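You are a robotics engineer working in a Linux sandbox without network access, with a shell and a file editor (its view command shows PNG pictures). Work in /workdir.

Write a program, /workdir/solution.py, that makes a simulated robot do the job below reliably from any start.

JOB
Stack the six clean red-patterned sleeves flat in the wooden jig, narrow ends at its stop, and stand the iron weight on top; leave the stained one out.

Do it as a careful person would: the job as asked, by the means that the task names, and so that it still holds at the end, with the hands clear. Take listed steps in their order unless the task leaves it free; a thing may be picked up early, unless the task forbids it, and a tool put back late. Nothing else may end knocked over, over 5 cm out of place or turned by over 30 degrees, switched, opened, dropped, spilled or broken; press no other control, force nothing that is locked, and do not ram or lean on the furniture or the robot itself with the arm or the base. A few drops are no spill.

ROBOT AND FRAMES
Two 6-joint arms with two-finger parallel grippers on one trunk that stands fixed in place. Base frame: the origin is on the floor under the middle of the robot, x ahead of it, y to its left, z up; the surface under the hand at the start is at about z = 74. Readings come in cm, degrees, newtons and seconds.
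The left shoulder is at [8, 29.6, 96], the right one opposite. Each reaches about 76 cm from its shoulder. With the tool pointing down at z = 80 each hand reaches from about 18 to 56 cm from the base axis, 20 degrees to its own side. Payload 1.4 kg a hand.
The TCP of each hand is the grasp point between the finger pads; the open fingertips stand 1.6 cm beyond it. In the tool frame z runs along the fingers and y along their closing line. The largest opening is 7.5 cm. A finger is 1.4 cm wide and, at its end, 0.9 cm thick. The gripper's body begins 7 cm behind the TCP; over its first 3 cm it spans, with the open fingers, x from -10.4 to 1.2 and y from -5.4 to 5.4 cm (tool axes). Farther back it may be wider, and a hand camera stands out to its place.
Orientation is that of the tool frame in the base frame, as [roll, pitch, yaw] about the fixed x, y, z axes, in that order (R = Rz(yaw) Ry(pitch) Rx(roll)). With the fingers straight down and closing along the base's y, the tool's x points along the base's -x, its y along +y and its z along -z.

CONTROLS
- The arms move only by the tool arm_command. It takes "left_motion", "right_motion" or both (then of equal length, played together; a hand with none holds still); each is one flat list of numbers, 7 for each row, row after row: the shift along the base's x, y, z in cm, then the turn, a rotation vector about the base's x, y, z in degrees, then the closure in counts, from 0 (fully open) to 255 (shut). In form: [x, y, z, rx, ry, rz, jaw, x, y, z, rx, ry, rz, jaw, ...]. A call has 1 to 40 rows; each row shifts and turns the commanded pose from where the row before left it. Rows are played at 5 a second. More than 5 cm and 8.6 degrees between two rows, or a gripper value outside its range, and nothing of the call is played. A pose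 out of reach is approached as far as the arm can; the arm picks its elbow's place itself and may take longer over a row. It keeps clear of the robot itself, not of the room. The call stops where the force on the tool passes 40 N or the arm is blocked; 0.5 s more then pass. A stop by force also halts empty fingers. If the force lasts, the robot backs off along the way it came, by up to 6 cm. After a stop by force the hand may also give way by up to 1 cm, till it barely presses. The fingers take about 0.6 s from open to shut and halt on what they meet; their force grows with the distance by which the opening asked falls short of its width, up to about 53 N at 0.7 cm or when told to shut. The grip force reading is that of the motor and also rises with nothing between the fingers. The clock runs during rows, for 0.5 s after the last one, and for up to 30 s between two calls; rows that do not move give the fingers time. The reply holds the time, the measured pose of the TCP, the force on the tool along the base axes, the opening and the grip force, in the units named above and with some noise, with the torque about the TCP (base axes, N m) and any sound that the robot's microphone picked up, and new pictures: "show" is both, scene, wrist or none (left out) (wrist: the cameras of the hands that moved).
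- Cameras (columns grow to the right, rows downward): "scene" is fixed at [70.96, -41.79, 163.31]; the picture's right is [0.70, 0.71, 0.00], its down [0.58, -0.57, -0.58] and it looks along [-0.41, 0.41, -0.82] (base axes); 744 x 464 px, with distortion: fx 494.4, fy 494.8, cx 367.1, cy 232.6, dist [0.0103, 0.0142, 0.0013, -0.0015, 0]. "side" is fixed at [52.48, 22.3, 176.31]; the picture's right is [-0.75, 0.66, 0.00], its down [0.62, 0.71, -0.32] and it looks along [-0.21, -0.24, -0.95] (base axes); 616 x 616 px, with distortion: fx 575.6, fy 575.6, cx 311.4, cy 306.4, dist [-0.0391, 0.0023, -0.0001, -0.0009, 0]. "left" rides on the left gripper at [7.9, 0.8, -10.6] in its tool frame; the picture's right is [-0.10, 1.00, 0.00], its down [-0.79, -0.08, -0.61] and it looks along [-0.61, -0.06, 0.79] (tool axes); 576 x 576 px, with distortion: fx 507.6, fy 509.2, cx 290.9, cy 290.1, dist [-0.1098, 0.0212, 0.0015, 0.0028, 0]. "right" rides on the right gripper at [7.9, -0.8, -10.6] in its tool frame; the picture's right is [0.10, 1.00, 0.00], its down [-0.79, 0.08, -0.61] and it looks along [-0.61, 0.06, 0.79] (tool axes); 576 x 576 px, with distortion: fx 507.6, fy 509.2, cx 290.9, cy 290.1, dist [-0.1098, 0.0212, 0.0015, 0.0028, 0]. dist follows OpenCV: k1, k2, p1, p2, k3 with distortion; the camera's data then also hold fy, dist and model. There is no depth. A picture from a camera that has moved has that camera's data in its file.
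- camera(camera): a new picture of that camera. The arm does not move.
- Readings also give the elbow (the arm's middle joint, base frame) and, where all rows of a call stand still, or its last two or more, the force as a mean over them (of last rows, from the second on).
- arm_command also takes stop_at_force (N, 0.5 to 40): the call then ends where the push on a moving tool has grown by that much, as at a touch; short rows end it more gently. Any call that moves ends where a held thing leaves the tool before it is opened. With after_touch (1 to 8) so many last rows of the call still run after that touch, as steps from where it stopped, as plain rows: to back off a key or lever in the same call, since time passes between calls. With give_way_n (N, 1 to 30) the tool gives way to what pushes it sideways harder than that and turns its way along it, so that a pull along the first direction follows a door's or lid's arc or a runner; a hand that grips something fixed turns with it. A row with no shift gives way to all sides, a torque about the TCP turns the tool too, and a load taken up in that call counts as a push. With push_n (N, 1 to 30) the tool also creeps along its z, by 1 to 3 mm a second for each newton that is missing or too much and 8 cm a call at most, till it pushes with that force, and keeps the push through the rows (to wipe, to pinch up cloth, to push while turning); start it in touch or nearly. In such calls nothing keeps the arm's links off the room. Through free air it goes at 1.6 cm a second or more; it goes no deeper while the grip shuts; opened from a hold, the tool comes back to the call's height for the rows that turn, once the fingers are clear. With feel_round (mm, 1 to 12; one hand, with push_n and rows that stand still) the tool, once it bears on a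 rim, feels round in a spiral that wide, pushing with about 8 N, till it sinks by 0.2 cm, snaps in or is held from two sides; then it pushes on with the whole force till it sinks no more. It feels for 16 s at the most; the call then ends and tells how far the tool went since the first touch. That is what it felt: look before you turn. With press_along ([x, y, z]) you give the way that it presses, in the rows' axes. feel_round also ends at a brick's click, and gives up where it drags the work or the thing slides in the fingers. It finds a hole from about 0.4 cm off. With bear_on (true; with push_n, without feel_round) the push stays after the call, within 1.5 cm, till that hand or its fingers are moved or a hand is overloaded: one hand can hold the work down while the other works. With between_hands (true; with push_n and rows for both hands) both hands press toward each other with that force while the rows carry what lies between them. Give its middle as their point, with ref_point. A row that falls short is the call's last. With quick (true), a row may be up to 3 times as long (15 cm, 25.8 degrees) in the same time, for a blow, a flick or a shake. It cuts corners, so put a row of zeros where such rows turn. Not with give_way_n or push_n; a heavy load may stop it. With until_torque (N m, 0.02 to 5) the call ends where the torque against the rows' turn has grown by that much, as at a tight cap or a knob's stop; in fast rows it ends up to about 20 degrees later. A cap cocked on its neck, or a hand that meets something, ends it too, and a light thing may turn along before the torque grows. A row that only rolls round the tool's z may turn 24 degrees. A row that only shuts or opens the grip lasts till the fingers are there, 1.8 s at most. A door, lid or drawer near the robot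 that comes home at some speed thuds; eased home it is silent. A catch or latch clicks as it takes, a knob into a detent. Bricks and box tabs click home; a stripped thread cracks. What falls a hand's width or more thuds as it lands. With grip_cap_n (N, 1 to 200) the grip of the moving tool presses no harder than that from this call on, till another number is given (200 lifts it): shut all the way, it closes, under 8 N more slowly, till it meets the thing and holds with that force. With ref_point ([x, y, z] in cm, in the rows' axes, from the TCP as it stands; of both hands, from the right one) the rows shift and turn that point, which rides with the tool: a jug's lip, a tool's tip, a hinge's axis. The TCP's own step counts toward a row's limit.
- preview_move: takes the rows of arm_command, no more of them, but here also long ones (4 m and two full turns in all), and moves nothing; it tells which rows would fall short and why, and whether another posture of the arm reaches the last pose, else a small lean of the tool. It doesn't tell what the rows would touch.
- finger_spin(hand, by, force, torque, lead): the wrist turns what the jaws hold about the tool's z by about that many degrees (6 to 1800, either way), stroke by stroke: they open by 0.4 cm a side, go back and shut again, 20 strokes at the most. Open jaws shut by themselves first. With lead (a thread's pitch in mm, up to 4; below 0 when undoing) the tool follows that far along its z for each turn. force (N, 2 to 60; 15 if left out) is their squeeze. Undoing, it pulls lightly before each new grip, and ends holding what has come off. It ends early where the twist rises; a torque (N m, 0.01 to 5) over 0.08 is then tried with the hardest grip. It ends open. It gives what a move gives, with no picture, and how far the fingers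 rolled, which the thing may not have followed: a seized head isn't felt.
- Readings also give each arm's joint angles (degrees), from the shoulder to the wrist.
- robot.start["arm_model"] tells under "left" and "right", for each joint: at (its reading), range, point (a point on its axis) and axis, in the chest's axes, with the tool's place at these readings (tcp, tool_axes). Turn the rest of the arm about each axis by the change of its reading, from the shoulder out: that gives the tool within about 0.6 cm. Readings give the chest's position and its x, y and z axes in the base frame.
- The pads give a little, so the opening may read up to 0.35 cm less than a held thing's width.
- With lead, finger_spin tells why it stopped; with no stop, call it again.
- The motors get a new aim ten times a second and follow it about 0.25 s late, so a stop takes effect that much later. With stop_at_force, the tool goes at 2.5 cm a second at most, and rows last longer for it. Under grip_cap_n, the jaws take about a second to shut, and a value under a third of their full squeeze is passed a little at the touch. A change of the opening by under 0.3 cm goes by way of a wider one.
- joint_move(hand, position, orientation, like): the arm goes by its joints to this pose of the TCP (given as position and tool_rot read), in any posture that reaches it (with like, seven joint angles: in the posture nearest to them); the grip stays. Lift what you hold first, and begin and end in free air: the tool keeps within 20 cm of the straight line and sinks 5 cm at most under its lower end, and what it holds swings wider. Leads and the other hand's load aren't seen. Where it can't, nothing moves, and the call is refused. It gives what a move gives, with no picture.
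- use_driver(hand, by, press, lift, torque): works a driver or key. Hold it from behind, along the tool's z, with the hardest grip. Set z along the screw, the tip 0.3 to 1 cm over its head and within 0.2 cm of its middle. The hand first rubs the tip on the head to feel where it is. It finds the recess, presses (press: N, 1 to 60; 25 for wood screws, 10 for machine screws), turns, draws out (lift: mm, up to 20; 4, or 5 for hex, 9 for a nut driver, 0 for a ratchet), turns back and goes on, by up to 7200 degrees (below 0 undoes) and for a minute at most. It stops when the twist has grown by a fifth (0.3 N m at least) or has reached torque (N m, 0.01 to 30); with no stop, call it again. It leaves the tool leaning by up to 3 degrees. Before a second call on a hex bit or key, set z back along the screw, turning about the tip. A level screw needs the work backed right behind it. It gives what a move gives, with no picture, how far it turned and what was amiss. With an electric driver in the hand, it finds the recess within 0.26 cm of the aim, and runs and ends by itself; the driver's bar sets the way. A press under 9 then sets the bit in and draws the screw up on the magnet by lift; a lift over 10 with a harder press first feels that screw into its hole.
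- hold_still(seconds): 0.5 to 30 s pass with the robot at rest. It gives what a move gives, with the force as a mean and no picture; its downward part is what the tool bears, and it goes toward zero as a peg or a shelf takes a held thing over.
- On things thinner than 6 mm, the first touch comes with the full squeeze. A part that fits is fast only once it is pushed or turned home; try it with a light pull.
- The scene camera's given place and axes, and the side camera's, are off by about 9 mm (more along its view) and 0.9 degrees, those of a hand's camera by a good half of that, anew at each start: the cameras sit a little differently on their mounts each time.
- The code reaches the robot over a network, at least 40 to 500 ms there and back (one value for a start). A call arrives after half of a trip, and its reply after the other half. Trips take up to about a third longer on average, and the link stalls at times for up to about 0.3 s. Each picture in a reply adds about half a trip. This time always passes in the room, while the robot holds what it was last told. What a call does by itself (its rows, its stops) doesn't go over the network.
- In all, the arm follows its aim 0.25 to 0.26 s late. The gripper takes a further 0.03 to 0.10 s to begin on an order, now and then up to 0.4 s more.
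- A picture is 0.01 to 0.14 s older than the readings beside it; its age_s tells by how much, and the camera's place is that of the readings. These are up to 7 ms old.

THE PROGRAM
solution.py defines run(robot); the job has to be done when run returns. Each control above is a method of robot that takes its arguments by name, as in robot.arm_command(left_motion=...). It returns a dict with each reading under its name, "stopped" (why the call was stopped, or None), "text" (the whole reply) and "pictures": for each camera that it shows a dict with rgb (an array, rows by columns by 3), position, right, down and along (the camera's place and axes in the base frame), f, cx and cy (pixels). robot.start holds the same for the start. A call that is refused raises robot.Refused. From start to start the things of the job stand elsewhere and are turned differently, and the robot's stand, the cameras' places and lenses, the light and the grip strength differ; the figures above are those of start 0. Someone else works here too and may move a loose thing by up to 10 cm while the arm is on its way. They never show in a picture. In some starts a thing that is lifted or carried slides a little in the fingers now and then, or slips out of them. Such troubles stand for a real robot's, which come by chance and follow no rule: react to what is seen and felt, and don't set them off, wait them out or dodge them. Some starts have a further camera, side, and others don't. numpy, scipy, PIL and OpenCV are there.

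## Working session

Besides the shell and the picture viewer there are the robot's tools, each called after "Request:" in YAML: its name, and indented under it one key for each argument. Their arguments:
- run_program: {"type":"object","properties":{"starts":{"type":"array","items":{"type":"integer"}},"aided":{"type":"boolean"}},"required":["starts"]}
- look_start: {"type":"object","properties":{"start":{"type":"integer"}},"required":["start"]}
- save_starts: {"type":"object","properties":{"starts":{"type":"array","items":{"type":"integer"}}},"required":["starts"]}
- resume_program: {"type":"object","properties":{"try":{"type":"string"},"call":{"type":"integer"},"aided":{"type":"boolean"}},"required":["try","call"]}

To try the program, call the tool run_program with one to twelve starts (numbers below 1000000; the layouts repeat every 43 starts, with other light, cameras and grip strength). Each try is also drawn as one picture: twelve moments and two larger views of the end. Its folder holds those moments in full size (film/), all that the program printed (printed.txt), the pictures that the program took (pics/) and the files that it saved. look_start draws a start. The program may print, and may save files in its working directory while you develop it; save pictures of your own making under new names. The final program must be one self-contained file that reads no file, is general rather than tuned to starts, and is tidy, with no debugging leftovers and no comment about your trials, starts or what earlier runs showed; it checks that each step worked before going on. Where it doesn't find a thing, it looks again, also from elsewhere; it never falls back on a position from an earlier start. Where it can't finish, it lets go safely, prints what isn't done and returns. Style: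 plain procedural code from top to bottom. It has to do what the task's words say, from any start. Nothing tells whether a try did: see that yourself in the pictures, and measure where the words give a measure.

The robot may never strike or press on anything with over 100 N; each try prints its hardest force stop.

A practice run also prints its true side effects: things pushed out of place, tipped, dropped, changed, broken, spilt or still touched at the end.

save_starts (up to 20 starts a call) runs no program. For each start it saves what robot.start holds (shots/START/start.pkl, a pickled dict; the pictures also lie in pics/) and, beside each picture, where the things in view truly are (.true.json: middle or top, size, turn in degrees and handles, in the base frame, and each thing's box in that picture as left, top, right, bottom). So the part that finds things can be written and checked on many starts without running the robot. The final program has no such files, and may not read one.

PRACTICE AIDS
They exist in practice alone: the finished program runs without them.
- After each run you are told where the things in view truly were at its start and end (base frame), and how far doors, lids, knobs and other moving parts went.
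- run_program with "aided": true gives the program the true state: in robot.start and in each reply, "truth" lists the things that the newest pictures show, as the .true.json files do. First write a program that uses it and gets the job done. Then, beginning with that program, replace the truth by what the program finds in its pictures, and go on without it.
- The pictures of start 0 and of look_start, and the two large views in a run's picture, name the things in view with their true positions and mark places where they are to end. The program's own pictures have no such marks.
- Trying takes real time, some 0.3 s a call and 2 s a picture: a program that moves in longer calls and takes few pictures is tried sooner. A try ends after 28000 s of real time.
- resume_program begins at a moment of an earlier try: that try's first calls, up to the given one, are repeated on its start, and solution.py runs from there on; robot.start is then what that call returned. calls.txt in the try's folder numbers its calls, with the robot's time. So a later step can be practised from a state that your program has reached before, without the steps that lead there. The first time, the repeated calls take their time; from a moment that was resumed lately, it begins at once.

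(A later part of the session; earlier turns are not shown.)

```bash
cd /workdir; cat dev/p1.py dev/dbg.py
```

```text
import itertools

import cv2
import numpy as np
from scipy.ndimage import gaussian_filter1d, map_coordinates
from scipy.optimize import least_squares
from scipy.spatial.transform import Rotation

# Lengths are in cm and angles in degrees. A flat pose is (x, y, yaw).
DEBUG = []  #D
TABLE, WOOD, PAPER, DARK = range(4)
TOP = 74.0
DECK = TOP + 1.0
FENCE_TOP = DECK + 2.1
FENCES = np.array([(2.2, 9.8), (18.6, 26.2)])
RAILS = (4.0, 11.0, 18.0, 24.4)
DOWN = np.diag([-1.0, 1.0, -1.0])


# ---------------------------------------------------------------- geometry

def turn(x=0.0, y=0.0, z=0.0):
    return Rotation.from_euler("xyz", [x, y, z], degrees=True).as_matrix()


def spin(vector):
    return Rotation.from_rotvec(vector, degrees=True).as_matrix()


def rotvec(axes):
    return Rotation.from_matrix(axes).as_rotvec(degrees=True)


def unit(v):
    return v / np.maximum(np.linalg.norm(v, axis=-1, keepdims=True), 1e-9)


def ramp(value, low, high):
    return np.clip((value - low) / (high - low), 0, 1)


def span(half, step):
    return np.arange(-round(half / step), round(half / step) + 1) * step


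def outof(pose, points):
    """Points given in a flat pose's frame, in the frame around it."""
    return np.asarray(points, float) @ turn(z=pose[2]).T + [pose[0], pose[1], 0]


def into(pose, points):
    return (np.asarray(points, float) - [pose[0], pose[1], 0]) @ turn(z=pose[2])


def relative(frame, pose):
    """A flat pose as seen from another."""
    return np.r_[into(frame, [pose[0], pose[1], 0])[:2], pose[2] - frame[2]]


def absolute(frame, pose):
    return np.r_[outof(frame, [pose[0], pose[1], 0])[:2], pose[2] + frame[2]]


def solid(pose, x, right, left, low, high, kind):
    """A prism between two x, with the y of its right and left sides at each of them."""
    corners = [(x[0], right[0], 0), (x[1], right[1], 0), (x[1], left[1], 0), (x[0], left[0], 0)]
    return {"corners": outof(pose, corners), "low": low, "high": high, "kind": kind}


def fixtures(jig):
    """The jig's board, stop and four fences, then the rails; the origin is the middle of the stop's inner face."""
    parts = [solid(jig, (-1.1, 28.2), (-5.25, -8.0), (5.25, 8.0), TOP, DECK, WOOD),
             solid(jig, (-0.9, 0), (-3, -3), (3, 3), DECK, FENCE_TOP, WOOD)]
    for x in FENCES:
        inner = 3.45 + 0.12 * x
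        parts += [solid(jig, x, inner, inner + 0.9, DECK, FENCE_TOP, WOOD), solid(jig, x, -inner - 0.9, -inner, DECK, FENCE_TOP, WOOD)]
    return parts + [solid(jig, (x - 0.72, x + 0.72), (9.55, 9.55), (65.6, 65.6), TOP, DECK - 0.1, WOOD) for x in RAILS]


def sleeve(pose, height=DECK, margin=0.0):
    """A sleeve; its origin is the middle of its narrow end."""
    half = np.array([3.15, 6.95]) + margin
    return solid(pose, (-0.25 - margin, 27.0 + margin), -half, half, height - 0.02, height, PAPER)


def first_hit(origin, rays, solids):
    """For each ray the index of the solid that it meets first, or -1."""
    nearest, index = np.full(len(rays), np.inf), np.full(len(rays), -1)
    for k, part in enumerate(solids):
        corners = part["corners"]
        normals = np.vstack([np.cross(np.roll(corners, -1, 0) - corners, [0, 0, 1]), [0, 0, 1], [0, 0, -1]])
        room = np.r_[(normals[:4] * corners).sum(1), part["high"], -part["low"]] - normals @ origin
        rate = rays @ normals.T + 1e-12
        enter = np.where(rate < 0, room / rate, 0).max(1)
        hit = (enter < np.where(rate > 0, room / rate, np.inf).min(1)) & (enter < nearest)
        nearest[hit], index[hit] = enter[hit], k
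    return index


# ---------------------------------------------------------------- pictures

def materials(rgb):
    """How much each pixel looks like table, wood, paper or dark metal, with the table as the reference colour."""
    smooth = cv2.GaussianBlur(rgb.astype(np.float32), (0, 0), 0.8)
    level = np.log(smooth + 4)
    spots = cv2.blur(level, (9, 9))[::4, ::4].reshape(-1, 3)
    greenness = spots @ [-0.7, 1, -0.3]
    r, g, b = np.moveaxis(level - np.median(spots[greenness > np.percentile(greenness, 92)], 0), 2, 0)
    table = ramp(r - g, 0.26, 0.1) * ramp(b - g, 0.25, 0.15) * ramp(smooth[..., 0], 235, 205)
    wood = ramp(r - g, 0.15, 0.4) * ramp(b - g, 0.02, -0.1)
    rest = (1 - table) * (1 - wood)
    return np.array([table, wood, rest * ramp(r, 0.2, 0.7), rest * ramp(r, -0.1, -0.4)], np.float32)


def project(view, points):
    lens = view["lens"]
    c = (points - view["place"]) @ view["axes"]
    x, y = (np.clip(c[..., k] / np.maximum(c[..., 2], 0.5), -1.5, 1.5) for k in (0, 1))
    k1, k2, p1, p2, k3 = lens.get("dist", np.zeros(5))
    r = x * x + y * y
    gain = 1 + r * (k1 + r * (k2 + r * k3))
    u = x * gain + 2 * p1 * x * y + p2 * (r + 2 * x * x)
    v = y * gain + 2 * p2 * x * y + p1 * (r + 2 * y * y)
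    return np.stack([lens["cx"] + lens["f"] * u, lens["cy"] + lens.get("fy", lens["f"]) * v], -1)


def new_view(picture):
    """A picture with its camera's pose, its materials, and the two maps that step up at wood and at paper."""
    maps = materials(picture["rgb"])
    return {"lens": picture, "maps": maps, "steps": {WOOD: (1 + maps[WOOD] - maps[TABLE]) / 2, PAPER: maps[PAPER]},
            "free": np.pad(np.ones(np.array(maps[0].shape) - 8, np.uint8), 4), "place": np.array(picture["position"], float),
            "axes": np.array([picture["right"], picture["down"], picture["along"]], float).T}


def mask_fingers(view, tcp, axes, gap):
    sections = [(0.8, -0.8, 1.8, 0.5), (1.0, -2.8, -1.0, 1.0), (1.3, -5, -3.4, 1.7), (1.3, -9, -7.0, 3.4)]
    for side, k in itertools.product((-1, 1), range(3)):
        corners = [(x, side * (gap / 2 + y), z) for front, back, z, thick in sections[k:k + 2] for x, y in ((front, -0.12), (front, thick), (back, -0.12))]
        cv2.fillConvexPoly(view["free"], cv2.convexHull(project(view, np.array(corners) @ axes.T + tcp).astype(np.int32)), 0)
    view["free"][int(project(view, axes @ [1.3, 0, -6.4] + tcp)[1]):] = 0


def sample(image, uv):
    return map_coordinates(image, [uv[..., 1], uv[..., 0]], order=1, mode="nearest", output=float)


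def shows(view, points):
    return sample(view["free"], project(view, points)) > 0.9


def sample_steps(steps, kinds, uv):
    values = np.zeros(uv.shape[:-1])
    for kind, image in steps.items():
        values[kinds == kind] = sample(image, uv[kinds == kind])
    return values


def outline(view, solids, wanted, spacing=0.33):
    """Points on the wanted solids' edges where two materials should meet, with normals toward the paper or the wood."""
    points, tangents, owners = [], [], []
    for k in wanted:
        part = solids[k]
        for a, b in zip(part["corners"], np.roll(part["corners"], -1, 0)):
            count = int(np.linalg.norm(b - a) / spacing) + 1
            for z in [part["high"]] + [part["low"]] * (part["kind"] == WOOD):
                points += list(a + np.outer((np.arange(count) + 0.5) / count, b - a) + [0, 0, z])
                tangents += [b - a] * count
                owners += [k] * count
    points, owners = np.array(points), np.array(owners)
    rays = unit(points - view["place"])
    across = unit(np.cross(rays, tangents))
    hits = np.array([first_hit(view["place"], rays + side * 0.002 * across, solids) for side in (-1, 1)])
    before, after = np.array([part["kind"] for part in solids] + [TABLE])[hits]
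    keep = (before != after) & (hits == owners).any(0) & (rays @ view["axes"][:, 2] > 0.55)
    normals = unit(project(view, points + 0.02 * across) - project(view, points)) * np.sign(after - before)[:, None]
    return {"points": points[keep], "normals": normals[keep], "kinds": np.maximum(before, after)[keep], "owners": owners[keep]}


def search(view, edges, pose, grids, gap):
    """The flat pose on a grid around this one at which the edges agree best with the view."""
    steps = {kind: cv2.GaussianBlur(image, (0, 0), gap / 2) for kind, image in view["steps"].items()}
    local, offset, best = into(pose, edges["points"]), gap * edges["normals"][:, None], (-np.inf, pose)
    for dy, dyaw in itertools.product(*grids[1:]):
        tries = pose + np.array([(dx, dy, dyaw) for dx in grids[0]])
        uv = project(view, outof((0, tries[0, 1], tries[0, 2]), local)[:, None] + tries * [1, 0, 0])
        rise = sample_steps(steps, edges["kinds"], uv + offset) - sample_steps(steps, edges["kinds"], uv - offset)
        score = (rise * np.abs(rise) * sample(view["free"], uv)).sum(0)
        if score.max() > best[0]:
            best = score.max(), tries[score.argmax()]
    return best[1]


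def nearest_edges(view, edges, uv, reach):
    """How far along its normal each edge shows in the view, and how clearly."""
    blur = 1.5 + reach / 10
    margin = int(3 * blur)
    offsets = np.arange(-reach - margin, reach + margin + 1)
    line = uv[:, None] + offsets[:, None] * edges["normals"][:, None]
    rise = 2.5 * blur * gaussian_filter1d(sample_steps(view["steps"], edges["kinds"], line), blur, order=1) * sample(view["free"], line)
    offsets, rise = offsets[margin:-margin], rise[:, margin:-margin]
    k = np.clip((rise * (1 - 0.3 * (offsets / reach) ** 2)).argmax(1), 1, len(offsets) - 2)
    a, b, c = (rise[np.arange(len(k)), k + j] for j in (-1, 0, 1))
    return offsets[k] + 0.5 * np.clip((a - c) / np.minimum(a - 2 * b + c, -1e-6), -1, 1), b


def shifted(view, pivot, change):
    rotation = spin(change[3:6])
    return dict(view, place=rotation @ (view["place"] - pivot) + pivot + change[:3], axes=rotation @ view["axes"])


def fit(view, pivot, doubt, reaches, solids, wanted, pose=None):
    """Fit the view's camera, and with a pose also the sleeve that lies there, to the edges in the picture.

    The camera shifts and turns about the pivot within about doubt (cm, degrees). Returns that change, the sleeve's pose,
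    the number of edge points found on the solids, and the share found of those on the solids and of those on the sleeve."""
    x, sigma = np.zeros(9), np.r_[np.repeat(doubt, 3), 1.0, 1.0, 3.0]
    start = np.zeros(3) if pose is None else pose
    extra = [] if pose is None else [len(solids)]
    for reach in reaches:
        now = shifted(view, pivot, x)
        edges = outline(now, solids + [sleeve(start + x[6:], DECK + 0.03)][:len(extra)], list(wanted) + extra)
        uv = project(now, edges["points"])
        offset, clear = nearest_edges(now, edges, uv, reach)
        own, local, weight = edges["owners"] == len(solids), into(start + x[6:], edges["points"]), 1.0 * (clear > 0.4)

        def misses(x):
            points = np.where(own[:, None], outof(start + x[6:], local), edges["points"])
            return np.r_[weight * (((project(shifted(view, pivot, x), points) - uv) * edges["normals"]).sum(1) - offset), 1.5 * x / sigma]

        x = least_squares(misses, x, loss="cauchy", f_scale=0.25 * reach + 0.5, max_nfev=10).x
    found, expected = (weight > 0) & (np.abs(misses(x)[:-9]) < 2.5), shows(now, edges["points"])
    shares = [(found & part).sum() / max((expected & part).sum(), 12) for part in (~own, own)]
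    if DEBUG: DEBUG[0](shifted(view, pivot, x), edges, found)  #D
    return x[:6], start + x[6:], (found & ~own).sum(), shares


def find_mount(picture, tcp, axes, gap):
    """Place and axes of a hand's camera in the tool frame, corrected by where the fingertips show."""
    view = new_view(picture)
    dark = -np.log(cv2.GaussianBlur(picture["rgb"].astype(np.float32), (0, 0), 0.8).max(2) + 10)
    view["steps"] = {DARK: -np.exp(-dark)}
    chain = np.array([(-0.55, 0.06, 1.36), (0.6, 0.06, 1.5), (0.6, 0.37, 1.5), (0.6, 0.68, -0.35)]) + [0, gap / 2, 0]
    along = np.concatenate([k + (np.arange(n) + 0.5) / n for k, n in enumerate((8, 5, 8))])
    side = np.repeat([-1, 1], len(along))[:, None]

    def pixels(shift, ahead=0.0):
        points = np.tile(np.transpose([np.interp(along + ahead, range(4), c) for c in chain.T]), (2, 1))
        return project(view, (points * np.where([0, 1, 0], side, 1) - shift) @ axes.T + tcp)

    uv = pixels(np.zeros(3))
    edges = {"normals": unit(pixels(np.zeros(3), 0.02) - uv)[:, ::-1] * [-1, 1] * side, "kinds": np.full(len(uv), DARK)}
    tries = np.array(list(itertools.product(span(56, 2), repeat=2)))
    for finger in np.split(np.arange(len(uv)), 2):
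        inner, outer = (sample(dark, uv[finger] + tries[:, None] + s * edges["normals"][finger]) for s in (2.5, -2.5))
        uv[finger] += tries[(np.clip(inner - outer, -0.5, 0.5).mean(1) - 0.5 * inner.std(1)).argmax()]
    shift = least_squares(lambda s: (pixels(s) - uv).ravel(), np.zeros(3)).x
    for reach in (5, 3):
        uv = pixels(shift)
        offset, _ = nearest_edges(view, edges, uv, reach)
        shift = least_squares(lambda s: ((pixels(s) - uv) * edges["normals"]).sum(1) - offset, shift, loss="soft_l1", f_scale=0.5).x
    return axes.T @ (view["place"] - tcp) + shift, axes.T @ view["axes"]
np.set_printoptions(precision=2, suppress=True, linewidth=190)  #D
LAST, COUNT = [None], [0]  #D
def note(*a): print(*a, flush=True)  #D
def keep(view, edges, found): LAST[0] = view, edges, found  #D
DEBUG.append(keep)  #D
def snap(tag, marks=()):  #D
    view, edges, found = LAST[0]; im = view['lens']['rgb'][..., ::-1].copy(); vis = shows(view, edges['points'])  #D
    for k, (u, v) in enumerate(project(view, edges['points'])):  #D
        if vis[k]: cv2.circle(im, (int(u * 8), int(v * 8)), 12, (255, 0, 0) if found[k] else (0, 0, 255), -1, cv2.LINE_AA, 3)  #D
    for u, v in project(view, np.reshape(marks, (-1, 3))): cv2.circle(im, (int(u), int(v)), 2, (255, 0, 255), -1)  #D
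    COUNT[0] += 1; cv2.imwrite('v%02d_%s.jpg' % (COUNT[0], tag), im)  #D
TRUE = {}  #D
def truth(robot, tag='', lo=-99, hi=99):  #D
    if 'truth' not in robot.start: return  #D
    def poses(rep):  #D
        out = []  #D
        for t in {tuple(t['centre']): t for t in rep['truth'] if 'sleeve' in t['name']}.values():  #D
            c = np.array(t['corners']); k = int(np.argmin([np.linalg.norm(c[i] - c[(i + 1) % 4]) for i in range(4)]))  #D
            a, b = (c[k] + c[(k + 1) % 4]) / 2, (c[(k + 2) % 4] + c[(k + 3) % 4]) / 2  #D
            out.append((np.r_[a[:2], np.degrees(np.arctan2(*(b - a)[1::-1]))], t['top_z'], t['name'][0]))  #D
        return sorted(out, key=lambda o: o[0][1])  #D
    if 'J' not in TRUE: TRUE['J'] = poses(robot.start)[0][0] * [1, 1, 0] + [0.15, -16.5, 0]  #D
    rep = robot.camera(camera='side' if 'side' in robot.start['pictures'] else 'scene')  #D
    note('     TRUE', tag, *['%s%s z%.1f' % (n if n == 's' else '', relative(TRUE['J'], p).round(1), z - 75) for p, z, n in poses(rep) if lo < p[1] - TRUE['J'][1] < hi])  #D
DUMPS = [0]  #D
def dump(arm, job):  #D
    import pickle; DUMPS[0] += 1  #D
    a = {k: v for k, v in arm.items() if k != 'robot'}; a['reply'] = {'pictures': {k: dict(v) for k, v in a['reply'].get('pictures', {}).items()}}  #D
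    pickle.dump((a, job), open('d%02d.pkl' % DUMPS[0], 'wb')); note('   dump', DUMPS[0])  #D
```

```bash
cd /workdir; cat dev/p2.py dev/p3.py dev/p4.py
```

```text
# ---------------------------------------------------------------- arms

JOINTS = [0, 1, 3, 4, 5, 6]
PLAY = np.array([0.3, 1.45, 1.15, 0.75, 0.85, 0.55])


def forward(arm, q):
    """Pose of the TCP at these joint angles, and how it changes with each of them."""
    model, axes, shift, joints = arm["model"], np.eye(3), arm["chest"], []
    for angle, j in zip(q, JOINTS):
        point, axis = axes @ model["point"][j] + shift, axes @ model["axis"][j]
        joints.append((point, axis))
        step = spin(axis * (angle - model["at"][j]))
        axes, shift = step @ axes, step @ (shift - point) + point
    tcp = axes @ model["tcp"] + shift
    points, lines = np.array(joints).transpose(1, 0, 2)
    return tcp, axes @ np.transpose(model["tool_axes"]), np.vstack([np.radians(np.cross(lines, tcp - points).T), lines.T])


def inverse(arm, place, axes, q):
    """Joint angles for a pose, starting from q, and what is left of the distance to it."""
    low, high = np.array(arm["model"]["range"])[JOINTS].T
    for _ in range(25):
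        tcp, now, jacobian = forward(arm, q)
        error = np.r_[place - tcp, rotvec(axes @ now.T)]
        if np.abs(error).max() < 0.005:
            break
        step = np.linalg.solve(jacobian.T @ jacobian + 1e-4 * np.eye(6), jacobian.T @ error)
        q = np.clip(q + step / max(1, np.abs(step).max() / 20), low, high)
    return q, np.abs(error).max()


def believe(arm, bias):
    """Take the joints to stand this far from their motors' readings."""
    arm["bias"] = bias
    arm["place"], arm["axes"], _ = forward(arm, arm["motors"] + bias)


def read(arm, reply):
    name = arm["name"]
    place, axes = np.array(reply[name + "_position"], float), turn(*reply[name + "_tool_rot"])
    arm["motors"] = inverse(arm, place, axes, np.array(reply[name + "_joint angles"], float)[JOINTS])[0]
    arm["gap"], arm["force"], arm["reply"] = reply[name + "_finger_gap"], np.array(reply[name + "_force"], float), reply
    believe(arm, arm["bias"])


def new_arm(robot, name):
    arm = {"name": name, "robot": robot, "model": robot.start["arm_model"][name], "chest": np.array(robot.start["chest position"], float),
           "opening": 7.5, "lead": np.array([-PLAY, PLAY]), "bias": np.zeros(6), "mount": None}
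    read(arm, robot.start)
    arm["aim"] = arm["home"] = arm["place"], arm["axes"]
    return arm


def move(arm, poses, opening=None, step=3.0, rest=1, free=True, **options):
    """Take the TCP through the poses on straight lines, aiming each joint past its goal by its friction.

    In free air, where the arm comes to rest teaches how much that friction is. Tells whether the move ran to its end."""
    arm["opening"] = arm["opening"] if opening is None else opening
    counts = 255 * (1 - arm["opening"] / 7.5)
    before, (aim, aim_axes) = arm["motors"], arm["aim"]
    lead = np.clip(inverse(arm, aim, aim_axes, before)[0] - before, *arm["lead"])
    place, axes, rows, way = arm["place"], arm["axes"], [], np.zeros(6)
    q = anchor = before + arm["bias"]
    for goal, goal_axes in poses:
        swing = rotvec(goal_axes @ axes.T)
        n = int(max(np.linalg.norm(goal - place) / step, np.linalg.norm(swing) / (2.5 * step))) + 1
        for s in np.arange(1, n + 1) / n:
            q = inverse(arm, place + s * (goal - place), spin(s * swing) @ axes, q)[0]
            moving = np.abs(q - anchor) > 0.08
            way, anchor = np.where(moving, np.sign(q - anchor), way), np.where(moving, q, anchor)
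            lead = np.where(way > 0, arm["lead"][1], np.where(way < 0, arm["lead"][0], 0.6 * lead + 0.4 * arm["lead"].mean(0)))
            target, target_axes, _ = forward(arm, q - arm["bias"] + lead)
            row = np.r_[target - aim, rotvec(target_axes @ aim_axes.T)]
            parts = int(max(np.linalg.norm(row[:3]) / 4.9, np.linalg.norm(row[3:]) / 8.4)) + 1
            rows += [[*(row / parts), counts]] * parts
            aim, aim_axes = target, target_axes
        place, axes = goal, goal_axes
    rows += [[0, 0, 0, 0, 0, 0, counts]] * rest
    for k in range(0, len(rows), 40):
        chosen = {key: value for key, value in options.items() if key != "show" or k + 40 >= len(rows)}
        reply = arm["robot"].arm_command(**{arm["name"] + "_motion": np.ravel(rows[k:k + 40]).tolist()}, **chosen)
        if reply["stopped"]:
            break
    read(arm, reply)
    arm["aim"] = forward(arm, arm["motors"])[:2] if reply["stopped"] else (aim, aim_axes)
    if free and rest and not reply["stopped"]:
        lag = inverse(arm, aim, aim_axes, arm["motors"])[0] - arm["motors"]
        for j in np.flatnonzero(way * (arm["motors"] - before) > 0.15):
            side = int(way[j] > 0)
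            change = np.clip(lag[j] - arm["lead"][side, j], -1.5, 1.5)
            arm["lead"][side, j] += 0.8 * change
            arm["lead"][1 - side, j] += 0.15 * change
    if len(poses): note('  mv', arm["name"][0], 't %.1f' % reply['t'], 'err', arm['place'] - poses[-1][0], rotvec(arm['axes'] @ poses[-1][1].T), 'F', arm['force'], 'gap', arm['gap'], reply['stopped'] or '')  #D
    return not reply["stopped"]


def tip_at(frame, point, tilt, gap=0.0):
    """The TCP pose that puts the right-hand fingertip at a point of a flat frame (z above the deck), the tool tilted from straight down."""
    axes = turn(z=frame[2]) @ turn(*tilt) @ DOWN
    return outof(frame, point) + [0, 0, DECK] - axes @ [0, -gap / 2, 1.6], axes


def tip_of(arm, frame, gap=0.0):
    return into(frame, arm["place"] + arm["axes"] @ [0, -gap / 2, 1.6]) - [0, 0, DECK]


def hand_view(arm):
    """What the hand's camera shows now, placed where the arm is believed to be."""
    name = arm["name"]
    picture = arm["reply"].get("pictures", {}).get(name) or arm["robot"].camera(camera=name)["pictures"][name]
    if arm["mount"] is None:
        arm["mount"] = find_mount(picture, *forward(arm, arm["motors"])[:2], arm["gap"])
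    view = dict(new_view(picture), place=arm["place"] + arm["axes"] @ arm["mount"][0], axes=arm["axes"] @ arm["mount"][1])
    mask_fingers(view, arm["place"], arm["axes"], arm["gap"])
    return view


def correct(arm, change):
    q = inverse(arm, arm["place"] + change[:3], spin(change[3:]) @ arm["axes"], arm["motors"] + arm["bias"])[0]
    believe(arm, q - arm["motors"])


# ---------------------------------------------------------------- looking

def things(job, without=None, margin=1.0):
    """The fixtures and the paper that may hide them; the sleeves on the rails are drawn larger by the margin."""
    parts = fixtures(job["jig"]) + [sleeve(pose, DECK, margin) for k, pose in job["row"].items() if k != without]
    return parts + [solid(job["jig"], (0, 30), (-4, -8.3), (4, 8.3), DECK, DECK + 0.2, PAPER)] * (job["stacked"] > 0)


def fixed_edges(job):
    return range(len(fixtures(job["jig"])))


def survey(robot):
    """A first idea, from the scene camera, of where the jig and the row of sleeves lie."""
    view, jig = new_view(robot.start["pictures"]["scene"]), np.array([28.0, -17.0, 0.0])
    for grids, gap in (([span(18, 1), span(25, 1), span(12, 4)], 3), ([span(1, 0.25), span(1, 0.25), span(3, 0.5)], 1.5)):
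        solids = things(new_job(jig), margin=0)
        jig = search(view, outline(view, solids, range(len(solids)), 1.5), jig, grids, gap)
    return new_job(jig)


def new_job(jig):
    return {"jig": jig, "row": {k: absolute(jig, (0.2, 16.5 + 7 * k, 0)) for k in range(7)}, "stacked": 0}


def find_camera(view, arm, job, lost):
    """The change of the hand's believed pose that fits the view to the fixtures; None if they aren't recognised."""
    solids, centre, best = things(job, margin=0), np.r_[arm["place"][:2], 0], (0, None)
    edges = outline(view, solids, range(len(solids)), 0.8)
    tries = [(centre, 0.5), (search(view, edges, centre, [span(1.5, 0.3), span(1.5, 0.3), [0]], 7), 0.7)] * (not lost)
    for seen, doubt in tries + [(None, 1.5)]:
        if seen is None:
            seen = search(view, edges, centre, [span(5, 0.5), span(5, 0.5), span(4, 4)], 12)
        first = np.r_[(centre - seen)[:2], 0, 0, 0, -seen[2]]
        reaches = [reach for reach in (30, 18, 10, 6, 4) if reach < 40 * doubt]
        change, _, count, shares = fit(shifted(view, arm["place"], first), arm["place"] + first[:3], (doubt, 3 * doubt), reaches, things(job), fixed_edges(job))
        note('   cam', first[[0, 1, 5]], change, count, round(shares[0], 2))  #D
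        if count > 1.1 * best[0] and count >= 40 and shares[0] > 0.65:
            best = count, np.r_[first[:3] + change[:3], rotvec(spin(change[3:]) @ spin(first[3:]))]
            if shares[0] > 0.85:
                break
    return best[1]


def look(arm, job, lost=False):
    """Correct the arm's bias by its camera's picture. Returns the corrected view, or None."""
    view = hand_view(arm)
    dump(arm, job)  #D
    change = find_camera(view, arm, job, lost)
    if change is None:
        snap('nolook')  #D
        return None
    view = shifted(view, arm["place"], change)
    correct(arm, change)
    return view


def find_sleeve(view, arm, job, k, room=(2.5, 3.0, 10)):
    """Look for sleeve k around where it was last known, and note where it lies."""
    solids, pose = things(job, without=k), job["row"][k]
    edges = outline(view, solids + [sleeve(pose, DECK + 0.03)], [len(solids)], 0.7)
    pose = search(view, edges, pose, [span(room[0], 0.25), span(room[1], 0.25), span(room[2], 1)], 6)
    change, pose, count, shares = fit(view, arm["place"], (0.2, 0.6), (10, 6, 4, 4), solids, fixed_edges(job), pose)
    note('   sleeve', k, relative(job["jig"], pose), change, count, np.round(shares, 2)); snap('sleeve%d' % k)  #D
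    if shares[1] < 0.5:
        return False
    correct(arm, change)
    job["row"][k] = pose
    return True


# ---------------------------------------------------------------- sleeves

SCOOP_GAP = 2.6


def look_at_jig(arm, job, lost=False):
    move(arm, [tip_at(job["jig"], (7, -3, 13 if lost else 9), (40, 0, -14))], 7.5, rest=2, show="wrist")
    return look(arm, job, lost)


def scoop(arm, job, k):
    """Slide the lower finger under the near edge of sleeve k, between two rails, and shut. Returns the grip's flat pose on the sleeve."""
    jig = job["jig"]
    cramped = relative(jig, job["row"][k])[1] < 20
    tilt = (42, 0, -16) if cramped else (46, 0, -14)
    move(arm, [tip_at(job["row"][k], (9, -8, 9), tilt)], 7.5, rest=2, show="wrist")
    view = look(arm, job)
    if view is None or not find_sleeve(view, arm, job, k):
        return None
    truth(arm["robot"], 'before', 8, relative(jig, job["row"][k])[1] + 10)  #D
    edge = into(jig, outof(job["row"][k], (15.2, -5.3, 0)))
    frame = absolute(jig, (np.clip(edge[0], 14.2, 15.1), edge[1], 0))
    back = -1.3 if cramped else 0
    move(arm, [tip_at(frame, (back - 1, -1.5, 4.5), tilt, SCOOP_GAP), tip_at(frame, (back, -0.9, 1.6), tilt, SCOOP_GAP)], SCOOP_GAP, step=2)
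    for depth in (-0.95, -1.35):
        move(arm, [tip_at(frame, (back, -0.9, depth), tilt, SCOOP_GAP)], step=1, free=False)
        level = tip_of(arm, frame, SCOOP_GAP)[2]
        note('   table', tip_of(arm, frame, SCOOP_GAP))  #D
        if level > depth + 0.1:
            break
    move(arm, [tip_at(frame, p, tilt, SCOOP_GAP) for p in ((back, -0.85, level + 0.15), (back / 2, 1.1, level + 0.12))], step=0.6, free=False)
    note('   slid', tip_of(arm, frame, SCOOP_GAP) - [0, 0, level])  #D
    move(arm, [], 0, rest=4)
    tip = tip_of(arm, job["row"][k])
    note('   shut', tip, arm["gap"])  #D
    if arm["gap"] < 0.05:
        return None
    grip = np.r_[tip[:2], jig[2] - job["row"][k][2]]
    tip = tip_of(arm, jig)
    move(arm, [tip_at(jig, (tip[0], tip[1], 3), tilt), tip_at(jig, (tip[0], tip[1] - 2, 10), (55, 0, -14))], rest=0)
    return grip


def lay(arm, job, grip):
    """Bring the held sleeve down between the fences, a little back where they are wider apart, and slide it up to the stop."""
    jig, yaw = job["jig"], -14 + np.clip(grip[2], -7, 7)
    x, y = grip[0] + 0.2, grip[1]
    believe(arm, job["bias at jig"])
    way = [(x + 4, y + 4.5, 13, 72), (x + 4, y + 2.5, 8.5, 72), (x + 2.5, y + 1, 5.2, 67), (x, y, 2.5, 61)]
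    move(arm, [tip_at(jig, way[0][:3], (way[0][3], 0, yaw))], rest=0)
    move(arm, [tip_at(jig, p[:3], (p[3], 0, yaw)) for p in way[1:]], step=1.5, rest=2, show="wrist")
    note('   laid', tip_of(arm, jig), arm["gap"])  #D
    move(arm, [], 2, rest=3)
    move(arm, [tip_at(jig, (x, y - 3, 2.5), (61, 0, yaw)), tip_at(jig, (x, y - 3.5, 5), (61, 0, -14))], step=1.2, rest=2, show="wrist")
    job["stacked"] += 1
    if look(arm, job) is not None:
        job["bias at jig"] = arm["bias"]
        snap('laid')  #D
    truth(arm["robot"], 'laid')  #D


def leaning(arm, points, leans=(0, 10, 20, 30, 40)):
    """The most upright tilt, leaning away from the arm's shoulder, with which the fingertips reach all these points."""
    middle = np.mean(points, 0) - forward(arm, arm["motors"])[0] + arm["place"] - arm["chest"] - arm["model"]["point"][0]
    for lean in leans:
        tilt = (0, -lean, np.degrees(np.arctan2(middle[1], middle[0])))
        poses = [tip_at((0, 0, 0), point + 3 * unit(middle * [1, 1, 0]) - [0, 0, DECK], tilt) for point in points]
        if all(inverse(arm, *pose, arm["motors"])[1] < 0.05 for pose in poses):
            break
    return tilt


def run(robot):
    right, left = new_arm(robot, "right"), new_arm(robot, "left")
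    job = survey(robot)
    note(job["jig"])
    look_at_jig(right, job, lost=True); snap('lost')
    read_place = forward(right, right["motors"])[0]
    shift = np.r_[(read_place - right["place"])[:2], 0]
    job = new_job(job["jig"] + shift)
    correct(right, np.r_[shift, 0, 0, 0])
    note(job["jig"], right["bias"])
    move(right, [tip_at(job["jig"], (14, -6.5, 5), (61, 0, -14))], 2, rest=2, show="wrist")
    look(right, job); snap('jig0')
    job["bias at jig"] = right["bias"]
    for k in (0, 1):
        grip = scoop(right, job, k)
        if grip is None:
            return
        del job["row"][k]
        lay(right, job, grip)
        look_at_jig(right, job); snap('check')
    move(right, [tip_at(job["jig"], (7, -12, 14), (30, 0, -14))], rest=0)
    jig = job["jig"]
    def see(lost=False):
        move(left, [tip_at(job["row"][2], (7, -2, 10), (0, 5, -15))], 7.5, rest=2, show="wrist")
        v = look(left, job, lost); snap('left'); find_sleeve(v, left, job, 2)
    see(True)
    for x, gap, depth, dy in ((15.2, 0, -0.5, -9), (14.7, 3, -0.5, 7), (14.7, 3, -0.5, -7), (18, 0, -0.7, 7), (18, 0, -0.7, -7), (11, 0, -0.7, 7), (14.7, 3, -0.8, -7)):
        y = into(jig, outof(job["row"][2], (x, -1.5, 0)))[1]
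        tilt = leaning(left, [outof(jig, (x, y, DECK)), outof(jig, (x, y + dy, DECK))]); note('VARIANT', x, gap, depth, dy, tilt)
        move(left, [tip_at(jig, (x, y, 1.5), tilt)], gap, rest=2)
        move(left, [tip_at(jig, (x, y, depth), tilt)], step=1, free=False, show="wrist")
        move(left, [tip_at(jig, (x, y + dy, depth), tilt)], step=1.2, free=False, show="wrist")
        move(left, [tip_at(jig, (x, y + dy, 3), tilt)], rest=0)
        job["row"][2] = job["row"][2] + [0, dy, 0]
        truth(robot, 'dragged', 8, 50)
        see()
```

```bash
cd /workdir; cat runs/029_start2/printed.txt; ls runs/029_start2 runs/029_start2/film runs/029_start2/pics; cat runs/029_start2/calls.txt | cut -c1-200
```

```text
[ 18.5 -21.    1. ]
  mv r t 4.1 err [-0.17 -0.08  0.15] [-0.46 -0.2   0.1 ] F [ 3.7 -4.4  0. ] gap 7.5 
   dump 1
   cam [-1.5  2.5  4. ] [ 0.47  0.88 -0.76 -2.18 -0.78 -0.89] 162 0.96
[ 19.53 -24.38   1.  ] [ 1.84  0.87 -0.01 -1.21  1.98 -1.5 ]
  mv r t 7.1 err [ 0.02 -0.16 -0.16] [-0.04 -0.02  0.02] F [-3.9  5.4  1.7] gap 2.01 
   dump 2
   cam [ 0.  0. -0.] [ 0.49  0.46  0.11 -0.23 -0.33  0.53] 104 0.87
  mv r t 10.2 err [-0.12 -0.   -0.04] [ 0.1  -0.08 -0.11] F [ 4.2 -2.4 -0.7] gap 7.51 
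   dump 3
   cam [ 0.  0. -0.] [-0.09 -0.67 -0.19 -0.42  0.67 -0.65] 111 0.96
   sleeve 0 [-0.16 16.57 -1.08] [-0.01 -0.01 -0.    0.05 -0.04  0.01] 128 [0.96 0.99]
     TRUE before [-0.1 16.5 -0.6] z0.1 [ 0.5 23.5 -0.2] z0.1
  mv r t 14.2 err [-0.18  0.03 -0.24] [-0.11  0.68 -0.08] F [-4.2 -2.2  2.4] gap 2.57 
  mv r t 15.8 err [-0.47 -0.06  0.26] [ 0.22  1.11 -0.18] F [ 0.2 -1.7  6.7] gap 2.57 
   table [-1.81 -0.94 -0.69]
  mv r t 18.0 err [-0.87 -1.6  -0.12] [-1.18  3.76 -2.31] F [ -6.9 -15.2  13.6] gap 2.58 
   slid [-1.68 -0.52  0.  ]
   shut [14.84 -3.16  0.28] 0.02
runs/029_start2:
calls.txt
d01.pkl
d02.pkl
d03.pkl
film
film.png
pics
printed.txt
solution.py
v01_lost.jpg
v02_jig0.jpg
v03_sleeve0.jpg

runs/029_start2/film:
00_0s.png
01_0s.png
02_7s.png
03_7s.png
04_7s.png
05_14s.png
06_14s.png
07_20s.png
08_20s.png
09_20s.png
10_20s.png
11_20s.png

runs/029_start2/pics:
000_left.json
000_left.png
000_right.json
000_right.png
000_scene.json
000_scene.png
000_side.json
000_side.png
001_right.json
001_right.png
002_right.json
002_right.png
004_right.json
004_right.png
005_side.json
005_side.png
1 4.1 s arm_command
2 7.1 s arm_command
3 10.2 s arm_command
4 12.0 s camera
5 14.2 s arm_command
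6 15.8 s arm_command
7 18.0 s arm_command
8 19.8 s arm_command
```

```bash
cd /workdir; cat runs/028_start1/printed.txt; cat runs/028_start2/printed.txt
```

```text
[ 29.   -20.25   1.  ]
  mv r t 4.7 err [-0.35  0.12 -0.39] [0.08 0.8  0.2 ] F [ 0.3 -0.2  2.9] gap 7.5 
   dump 1
   cam [ 0. -2.  4.] [-0.37  1.22 -0.69 -1.3  -1.91 -2.61] 178 0.94
[ 29.37 -19.47   1.  ] [ 0.59 -0.34  1.39 -2.43  1.01 -1.1 ]
  mv r t 7.6 err [ 0.13 -0.1   0.09] [-0.44 -0.16 -0.15] F [-5.5  4.8  2. ] gap 1.97 
   dump 2
   cam [ 0.  0. -0.] [ 0.3   0.47 -0.19 -0.32  0.33  0.94] 109 0.89
  mv r t 10.6 err [-0.13  0.14  0.07] [ 0.06 -0.18 -0.07] F [ 5.4 -0.2 -1.5] gap 7.47 
   dump 3
   cam [ 0.  0. -0.] [-0.29 -0.24  0.2   0.16  0.46 -0.78] 121 0.96
   sleeve 0 [-0.24 16.6  -1.15] [-0.02 -0.04  0.    0.21 -0.05  0.01] 139 [0.96 0.99]
     TRUE before [-0.1 16.5 -0.6] z0.1 [ 0.5 23.5 -0.2] z0.1
  mv r t 13.7 err [-0.07 -0.25 -0.12] [-0.21  0.7  -0.25] F [-6.3 -2.2  2.1] gap 2.62 
  mv r t 15.2 err [-0.07 -0.16  0.39] [ 0.03  0.43 -0.06] F [-2.6 -2.5  7.5] gap 2.61 
   table [-1.39 -1.06 -0.46]
  mv r t 16.9 err [ 0.15 -0.32  0.1 ] [ 0.    0.02 -0.19] F [-8.6 -3.5  5. ] gap 2.62 
   slid [-0.5   0.78 -0.36]
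   dump 4
   sleeve 0 [-0.4  16.51 -0.94] [ 0.05  0.07 -0.28 -0.03 -0.47 -0.29] 44 [1.   1.06]
     TRUE slid [-0.1 16.5 -0.6] z0.1 [ 0.5 23.5 -0.2] z0.1
   shut [15.23 -3.35  0.06] 0.17
  mv r t 20.9 err [ 0.29 -0.16 -0.23] [-1.02 -0.26 -0.25] F [ 4.6  0.4 -2.8] gap 0.17 
  mv r t 22.4 err [ 0.6  -0.25 -0.34] [-1.94 -0.79 -1.27] F [-5.5  4.1  1.4] gap 0.13 
  mv r t 25.5 err [ 0.1   0.01 -0.22] [ 0.03 -0.31  0.08] F [ 5.2 -1.8 -3.6] gap 0.13 
   laid [15.53 -3.34  2.28] 0.13
  mv r t 29.8 err [-0.26  0.12 -0.24] [ 0.34  1.25 -0.12] F [ 3.9 -1.1 -3.1] gap 1.98 
   dump 5
   cam [ 0.  0. -0.] [ 0.02  0.21 -0.23  0.55  0.01 -0.05] 141 0.89
     TRUE laid [0.5 0.3 0.4] z0.4 [ 1.2 24.8 -5.8] z0.1 s[ 0.9 29.7  2.5] z0.1 [-0.1 37.4 -0.2] z0.1 [ 0.5 44.5  0.2] z0.1 [ 0.2 51.5 -0.6] z0.1 [-0.1 58.5  0.6] z0.1
  mv r t 32.5 err [ 0.23 -0.01  0.31] [ 0.09 -1.2   0.36] F [ 4.4 -1.4 -1. ] gap 7.51 
   dump 6
   cam [ 0.  0. -0.] [-0.33 -0.61 -0.03  0.62  0.07 -0.56] 305 0.89
  mv r t 35.6 err [-0.04  0.07 -0.14] [-0.21  0.21  0.11] F [-4.7 -0.8  1.8] gap 7.51 
   dump 7
   cam [ 0.  0. -0.] [-0.2  -0.1   0.52 -0.13 -0.28 -0.43] 104 0.95
   sleeve 1 [ 0.98 24.47 -6.24] [ 0.    0.   -0.   -0.12 -0.01 -0.12] 111 [0.98 0.99]
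     TRUE before [ 1.2 24.8 -5.8] z0.1 s[ 0.9 29.7  2.5] z0.1
  mv r t 39.1 err [0.13 0.02 0.06] [ 0.09 -0.32 -0.35] F [-7.1 -2.4  2.5] gap 2.62 
  mv r t 40.6 err [0.24 0.11 0.69] [ 0.68 -0.36  0.15] F [-5.9 -1.7  5.2] gap 2.61 
   table [ 0.25 -0.77 -0.15]
  mv r t 42.3 err [0.44 0.01 0.26] [ 0.17 -0.64 -0.17] F [-5.6 -2.7  3. ] gap 2.62 
   slid [0.46 1.1  0.11]
   dump 8
   sleeve 1 [ 0.98 24.16 -3.82] [-0.15 -0.04 -0.18 -0.35 -0.02 -0.3 ] 38 [1. 1.]
     TRUE slid [ 1.3 24.9 -5. ] z0.1 s[ 0.9 29.7  2.6] z0.1
   shut [15.17 -3.68  0.85] 0.15
  mv r t 46.1 err [ 0.42 -0.07 -0.38] [-0.64 -0.58 -0.67] F [ 6.1  1.3 -2.8] gap 0.15 
  mv r t 48.2 err [ 0.85 -0.34 -0.2 ] [-1.54 -1.37 -1.21] F [-6.4  3.6  1.6] gap 0.14 
  mv r t 51.3 err [-0.22  0.02 -0.3 ] [0.24 0.39 0.11] F [ 5.7 -2.5 -3.8] gap 0.14 
   laid [15.14 -3.65  2.2 ] 0.14
  mv r t 55.6 err [-0.01  0.08 -0.08] [ 0.4   0.57 -0.04] F [ 4.5 -4.  -2.4] gap 1.98 
   dump 9
   cam [ 0.  0. -0.] [-0.08 -0.05  0.05 -0.37  0.05  0.  ] 202 0.98
     TRUE laid [ 0.2 -0.1 -1.1] z0.6 [0.2 0.2 0.4] z0.4 s[ 1.2 30.   1.1] z0.1 [-0.  37.5 -0.2] z0.1 [ 0.5 44.5  0.2] z0.1 [ 0.2 51.5 -0.6] z0.1 [-0.1 58.5  0.6] z0.1
  mv r t 58.3 err [ 0.14 -0.06  0.35] [ 0.01 -0.47 -0.25] F [ 4.5 -2.5 -0.5] gap 7.49 
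   dump 10
   cam [ 0.  0. -0.] [-0.24 -0.5   0.11  0.34  0.07 -0.44] 431 0.9
[ 18.5 -21.    1. ]
  mv r t 4.9 err [-0.16 -0.09  0.16] [-0.24 -0.15 -0.  ] F [ 3.9 -4.2  0. ] gap 7.5 
   dump 1
   cam [-2.   2.5  4. ] [ 0.94  0.88 -0.77 -2.19 -0.75 -0.87] 162 0.96
[ 19.56 -24.38   1.  ] [ 1.86  0.93 -0.04 -1.2   2.01 -1.5 ]
  mv r t 7.9 err [ 0.01 -0.09 -0.2 ] [ 0.05 -0.01  0.05] F [-3.9  5.2  1.6] gap 2.01 
   dump 2
   cam [ 0.  0. -0.] [ 0.53  0.46  0.13 -0.16 -0.37  0.56] 104 0.88
  mv r t 10.9 err [-0.11  0.1  -0.07] [ 0.27 -0.28  0.21] F [ 4.4 -1.9 -0.6] gap 7.51 
   dump 3
   cam [ 0.  0. -0.] [-0.08 -0.68 -0.2  -0.48  0.64 -0.79] 109 0.96
   sleeve 0 [-0.16 16.57 -1.08] [-0.   -0.01 -0.    0.05 -0.02  0.01] 127 [0.97 0.99]
     TRUE before [-0.1 16.5 -0.6] z0.1 [ 0.5 23.5 -0.2] z0.1
  mv r t 15.0 err [-0.15  0.02 -0.2 ] [-0.22  0.73 -0.31] F [-4.3 -2.2  2.4] gap 2.57 
  mv r t 16.7 err [-0.5  -0.07  0.16] [ 0.28  1.43 -0.31] F [-0.2 -2.   7.1] gap 2.57 
   table [-1.86 -0.95 -0.69]
  mv r t 17.9 err [-0.45 -0.05  0.66] [ 0.77  1.7  -0.43] F [-7.9 -6.2 14.2] gap 2.56 
   table [-1.81 -0.91 -0.74]
  mv r t 19.8 err [-0.94 -1.71  0.02] [-1.27  4.23 -2.62] F [ -8.8 -17.4  17. ] gap 2.6 
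   slid [-1.77 -0.63 -0.72]
   dump 4
   sleeve 0 [ 0.43 16.46 -1.  ] [ 0.17 -0.17  0.04 -0.03 -0.18 -0.44] 62 [1. 1.]
     TRUE slid [-0.1 16.5 -0.6] z0.1 [ 0.5 23.5 -0.2] z0.1
   shut [14.62 -3.31  0.18] 0.0
```

View /workdir/start0/pics/000_scene.png

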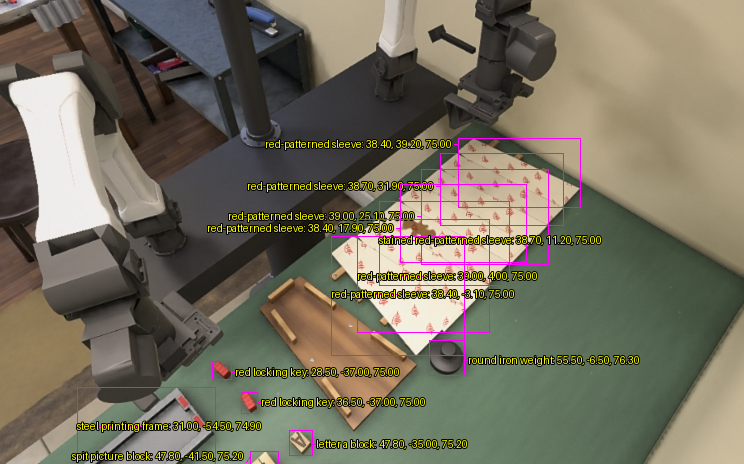

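```bash
cd /workdir; python3 -c "
from PIL import Image
for f in ['runs/029_start2/film/07_20s.png','runs/029_start2/film/11_20s.png','runs/029_start2/film.png']:
    print(Image.open(f).size)
"; ls runs/028_start2 runs/028_start2/pics
```

```text
(640, 400)
(640, 400)
(1280, 1000)
runs/028_start2:
calls.txt
d01.pkl
d02.pkl
d03.pkl
d04.pkl
film
film.png
pics
printed.txt
solution.py
v01_lost.jpg
v02_jig0.jpg
v03_sleeve0.jpg
v04_sleeve0.jpg

runs/028_start2/pics:
000_left.json
000_left.png
000_right.json
000_right.png
000_scene.json
000_scene.png
000_side.json
000_side.png
001_right.json
001_right.png
002_right.json
002_right.png
004_right.json
004_right.png
005_side.json
005_side.png
010_right.json
010_right.png
011_side.json
011_side.png
```

View /workdir/runs/029_start2/film.png

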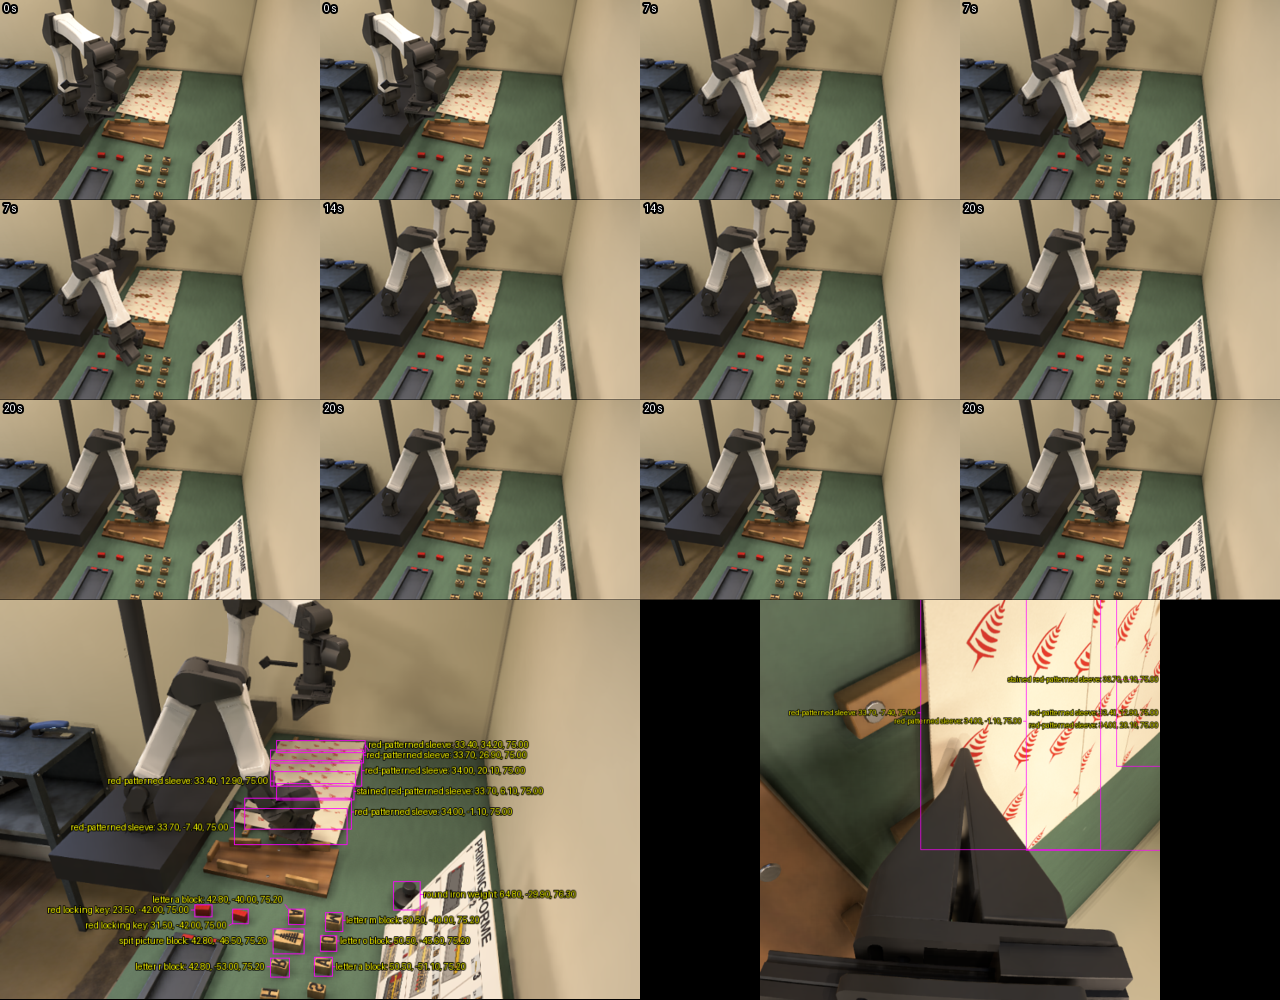

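```bash
cd /workdir; python3 dev/mont.py dev/a.png 2 700 runs/028_start2/pics/010_right.png runs/028_start2/pics/011_side.png runs/028_start1/v04_sleeve0.jpg runs/028_start2/v04_sleeve0.jpg; cat dev/mont.py dev/crop.py
```

```text
import sys,cv2,numpy as np,os
def montage(ims,cols,w=None):
    if w: ims=[cv2.resize(i,(w,int(i.shape[0]*w/i.shape[1])),interpolation=cv2.INTER_AREA if w<i.shape[1] else cv2.INTER_CUBIC) for i in ims]
    H=max(i.shape[0] for i in ims);W=max(i.shape[1] for i in ims)
    rows=(len(ims)+cols-1)//cols
    M=np.zeros((rows*H,cols*W,3),np.uint8)
    for k,i in enumerate(ims): M[k//cols*H:k//cols*H+i.shape[0],k%cols*W:k%cols*W+i.shape[1]]=i
    return M
if __name__=='__main__':
    out=sys.argv[1];cols=int(sys.argv[2]);w=int(sys.argv[3])
    ims=[]
    for f in sys.argv[4:]:
        i=cv2.imread(f)
        if i is None: continue
        cv2.putText(i,f[-34:],(4,16),0,0.55,(0,0,0),3);cv2.putText(i,f[-34:],(4,16),0,0.55,(0,255,255),1)
        ims.append(i)
    cv2.imwrite(out,montage(ims,cols,w))
import sys,cv2,numpy as np
sys.path.insert(0,'/workdir/dev');from mont import montage
x0,y0,x1,y1,s=map(float,sys.argv[1].split(','));cols=int(sys.argv[2]);ims=[]
for f in sys.argv[3:]:
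    i=cv2.resize(cv2.imread(f)[int(y0):int(y1),int(x0):int(x1)],None,fx=s,fy=s,interpolation=cv2.INTER_CUBIC)
    cv2.putText(i,f[-30:],(4,16),0,0.5,(0,0,0),3);cv2.putText(i,f[-30:],(4,16),0,0.5,(0,255,255),1);ims.append(i)
cv2.imwrite('/workdir/dev/a.png',montage(ims,cols))
```

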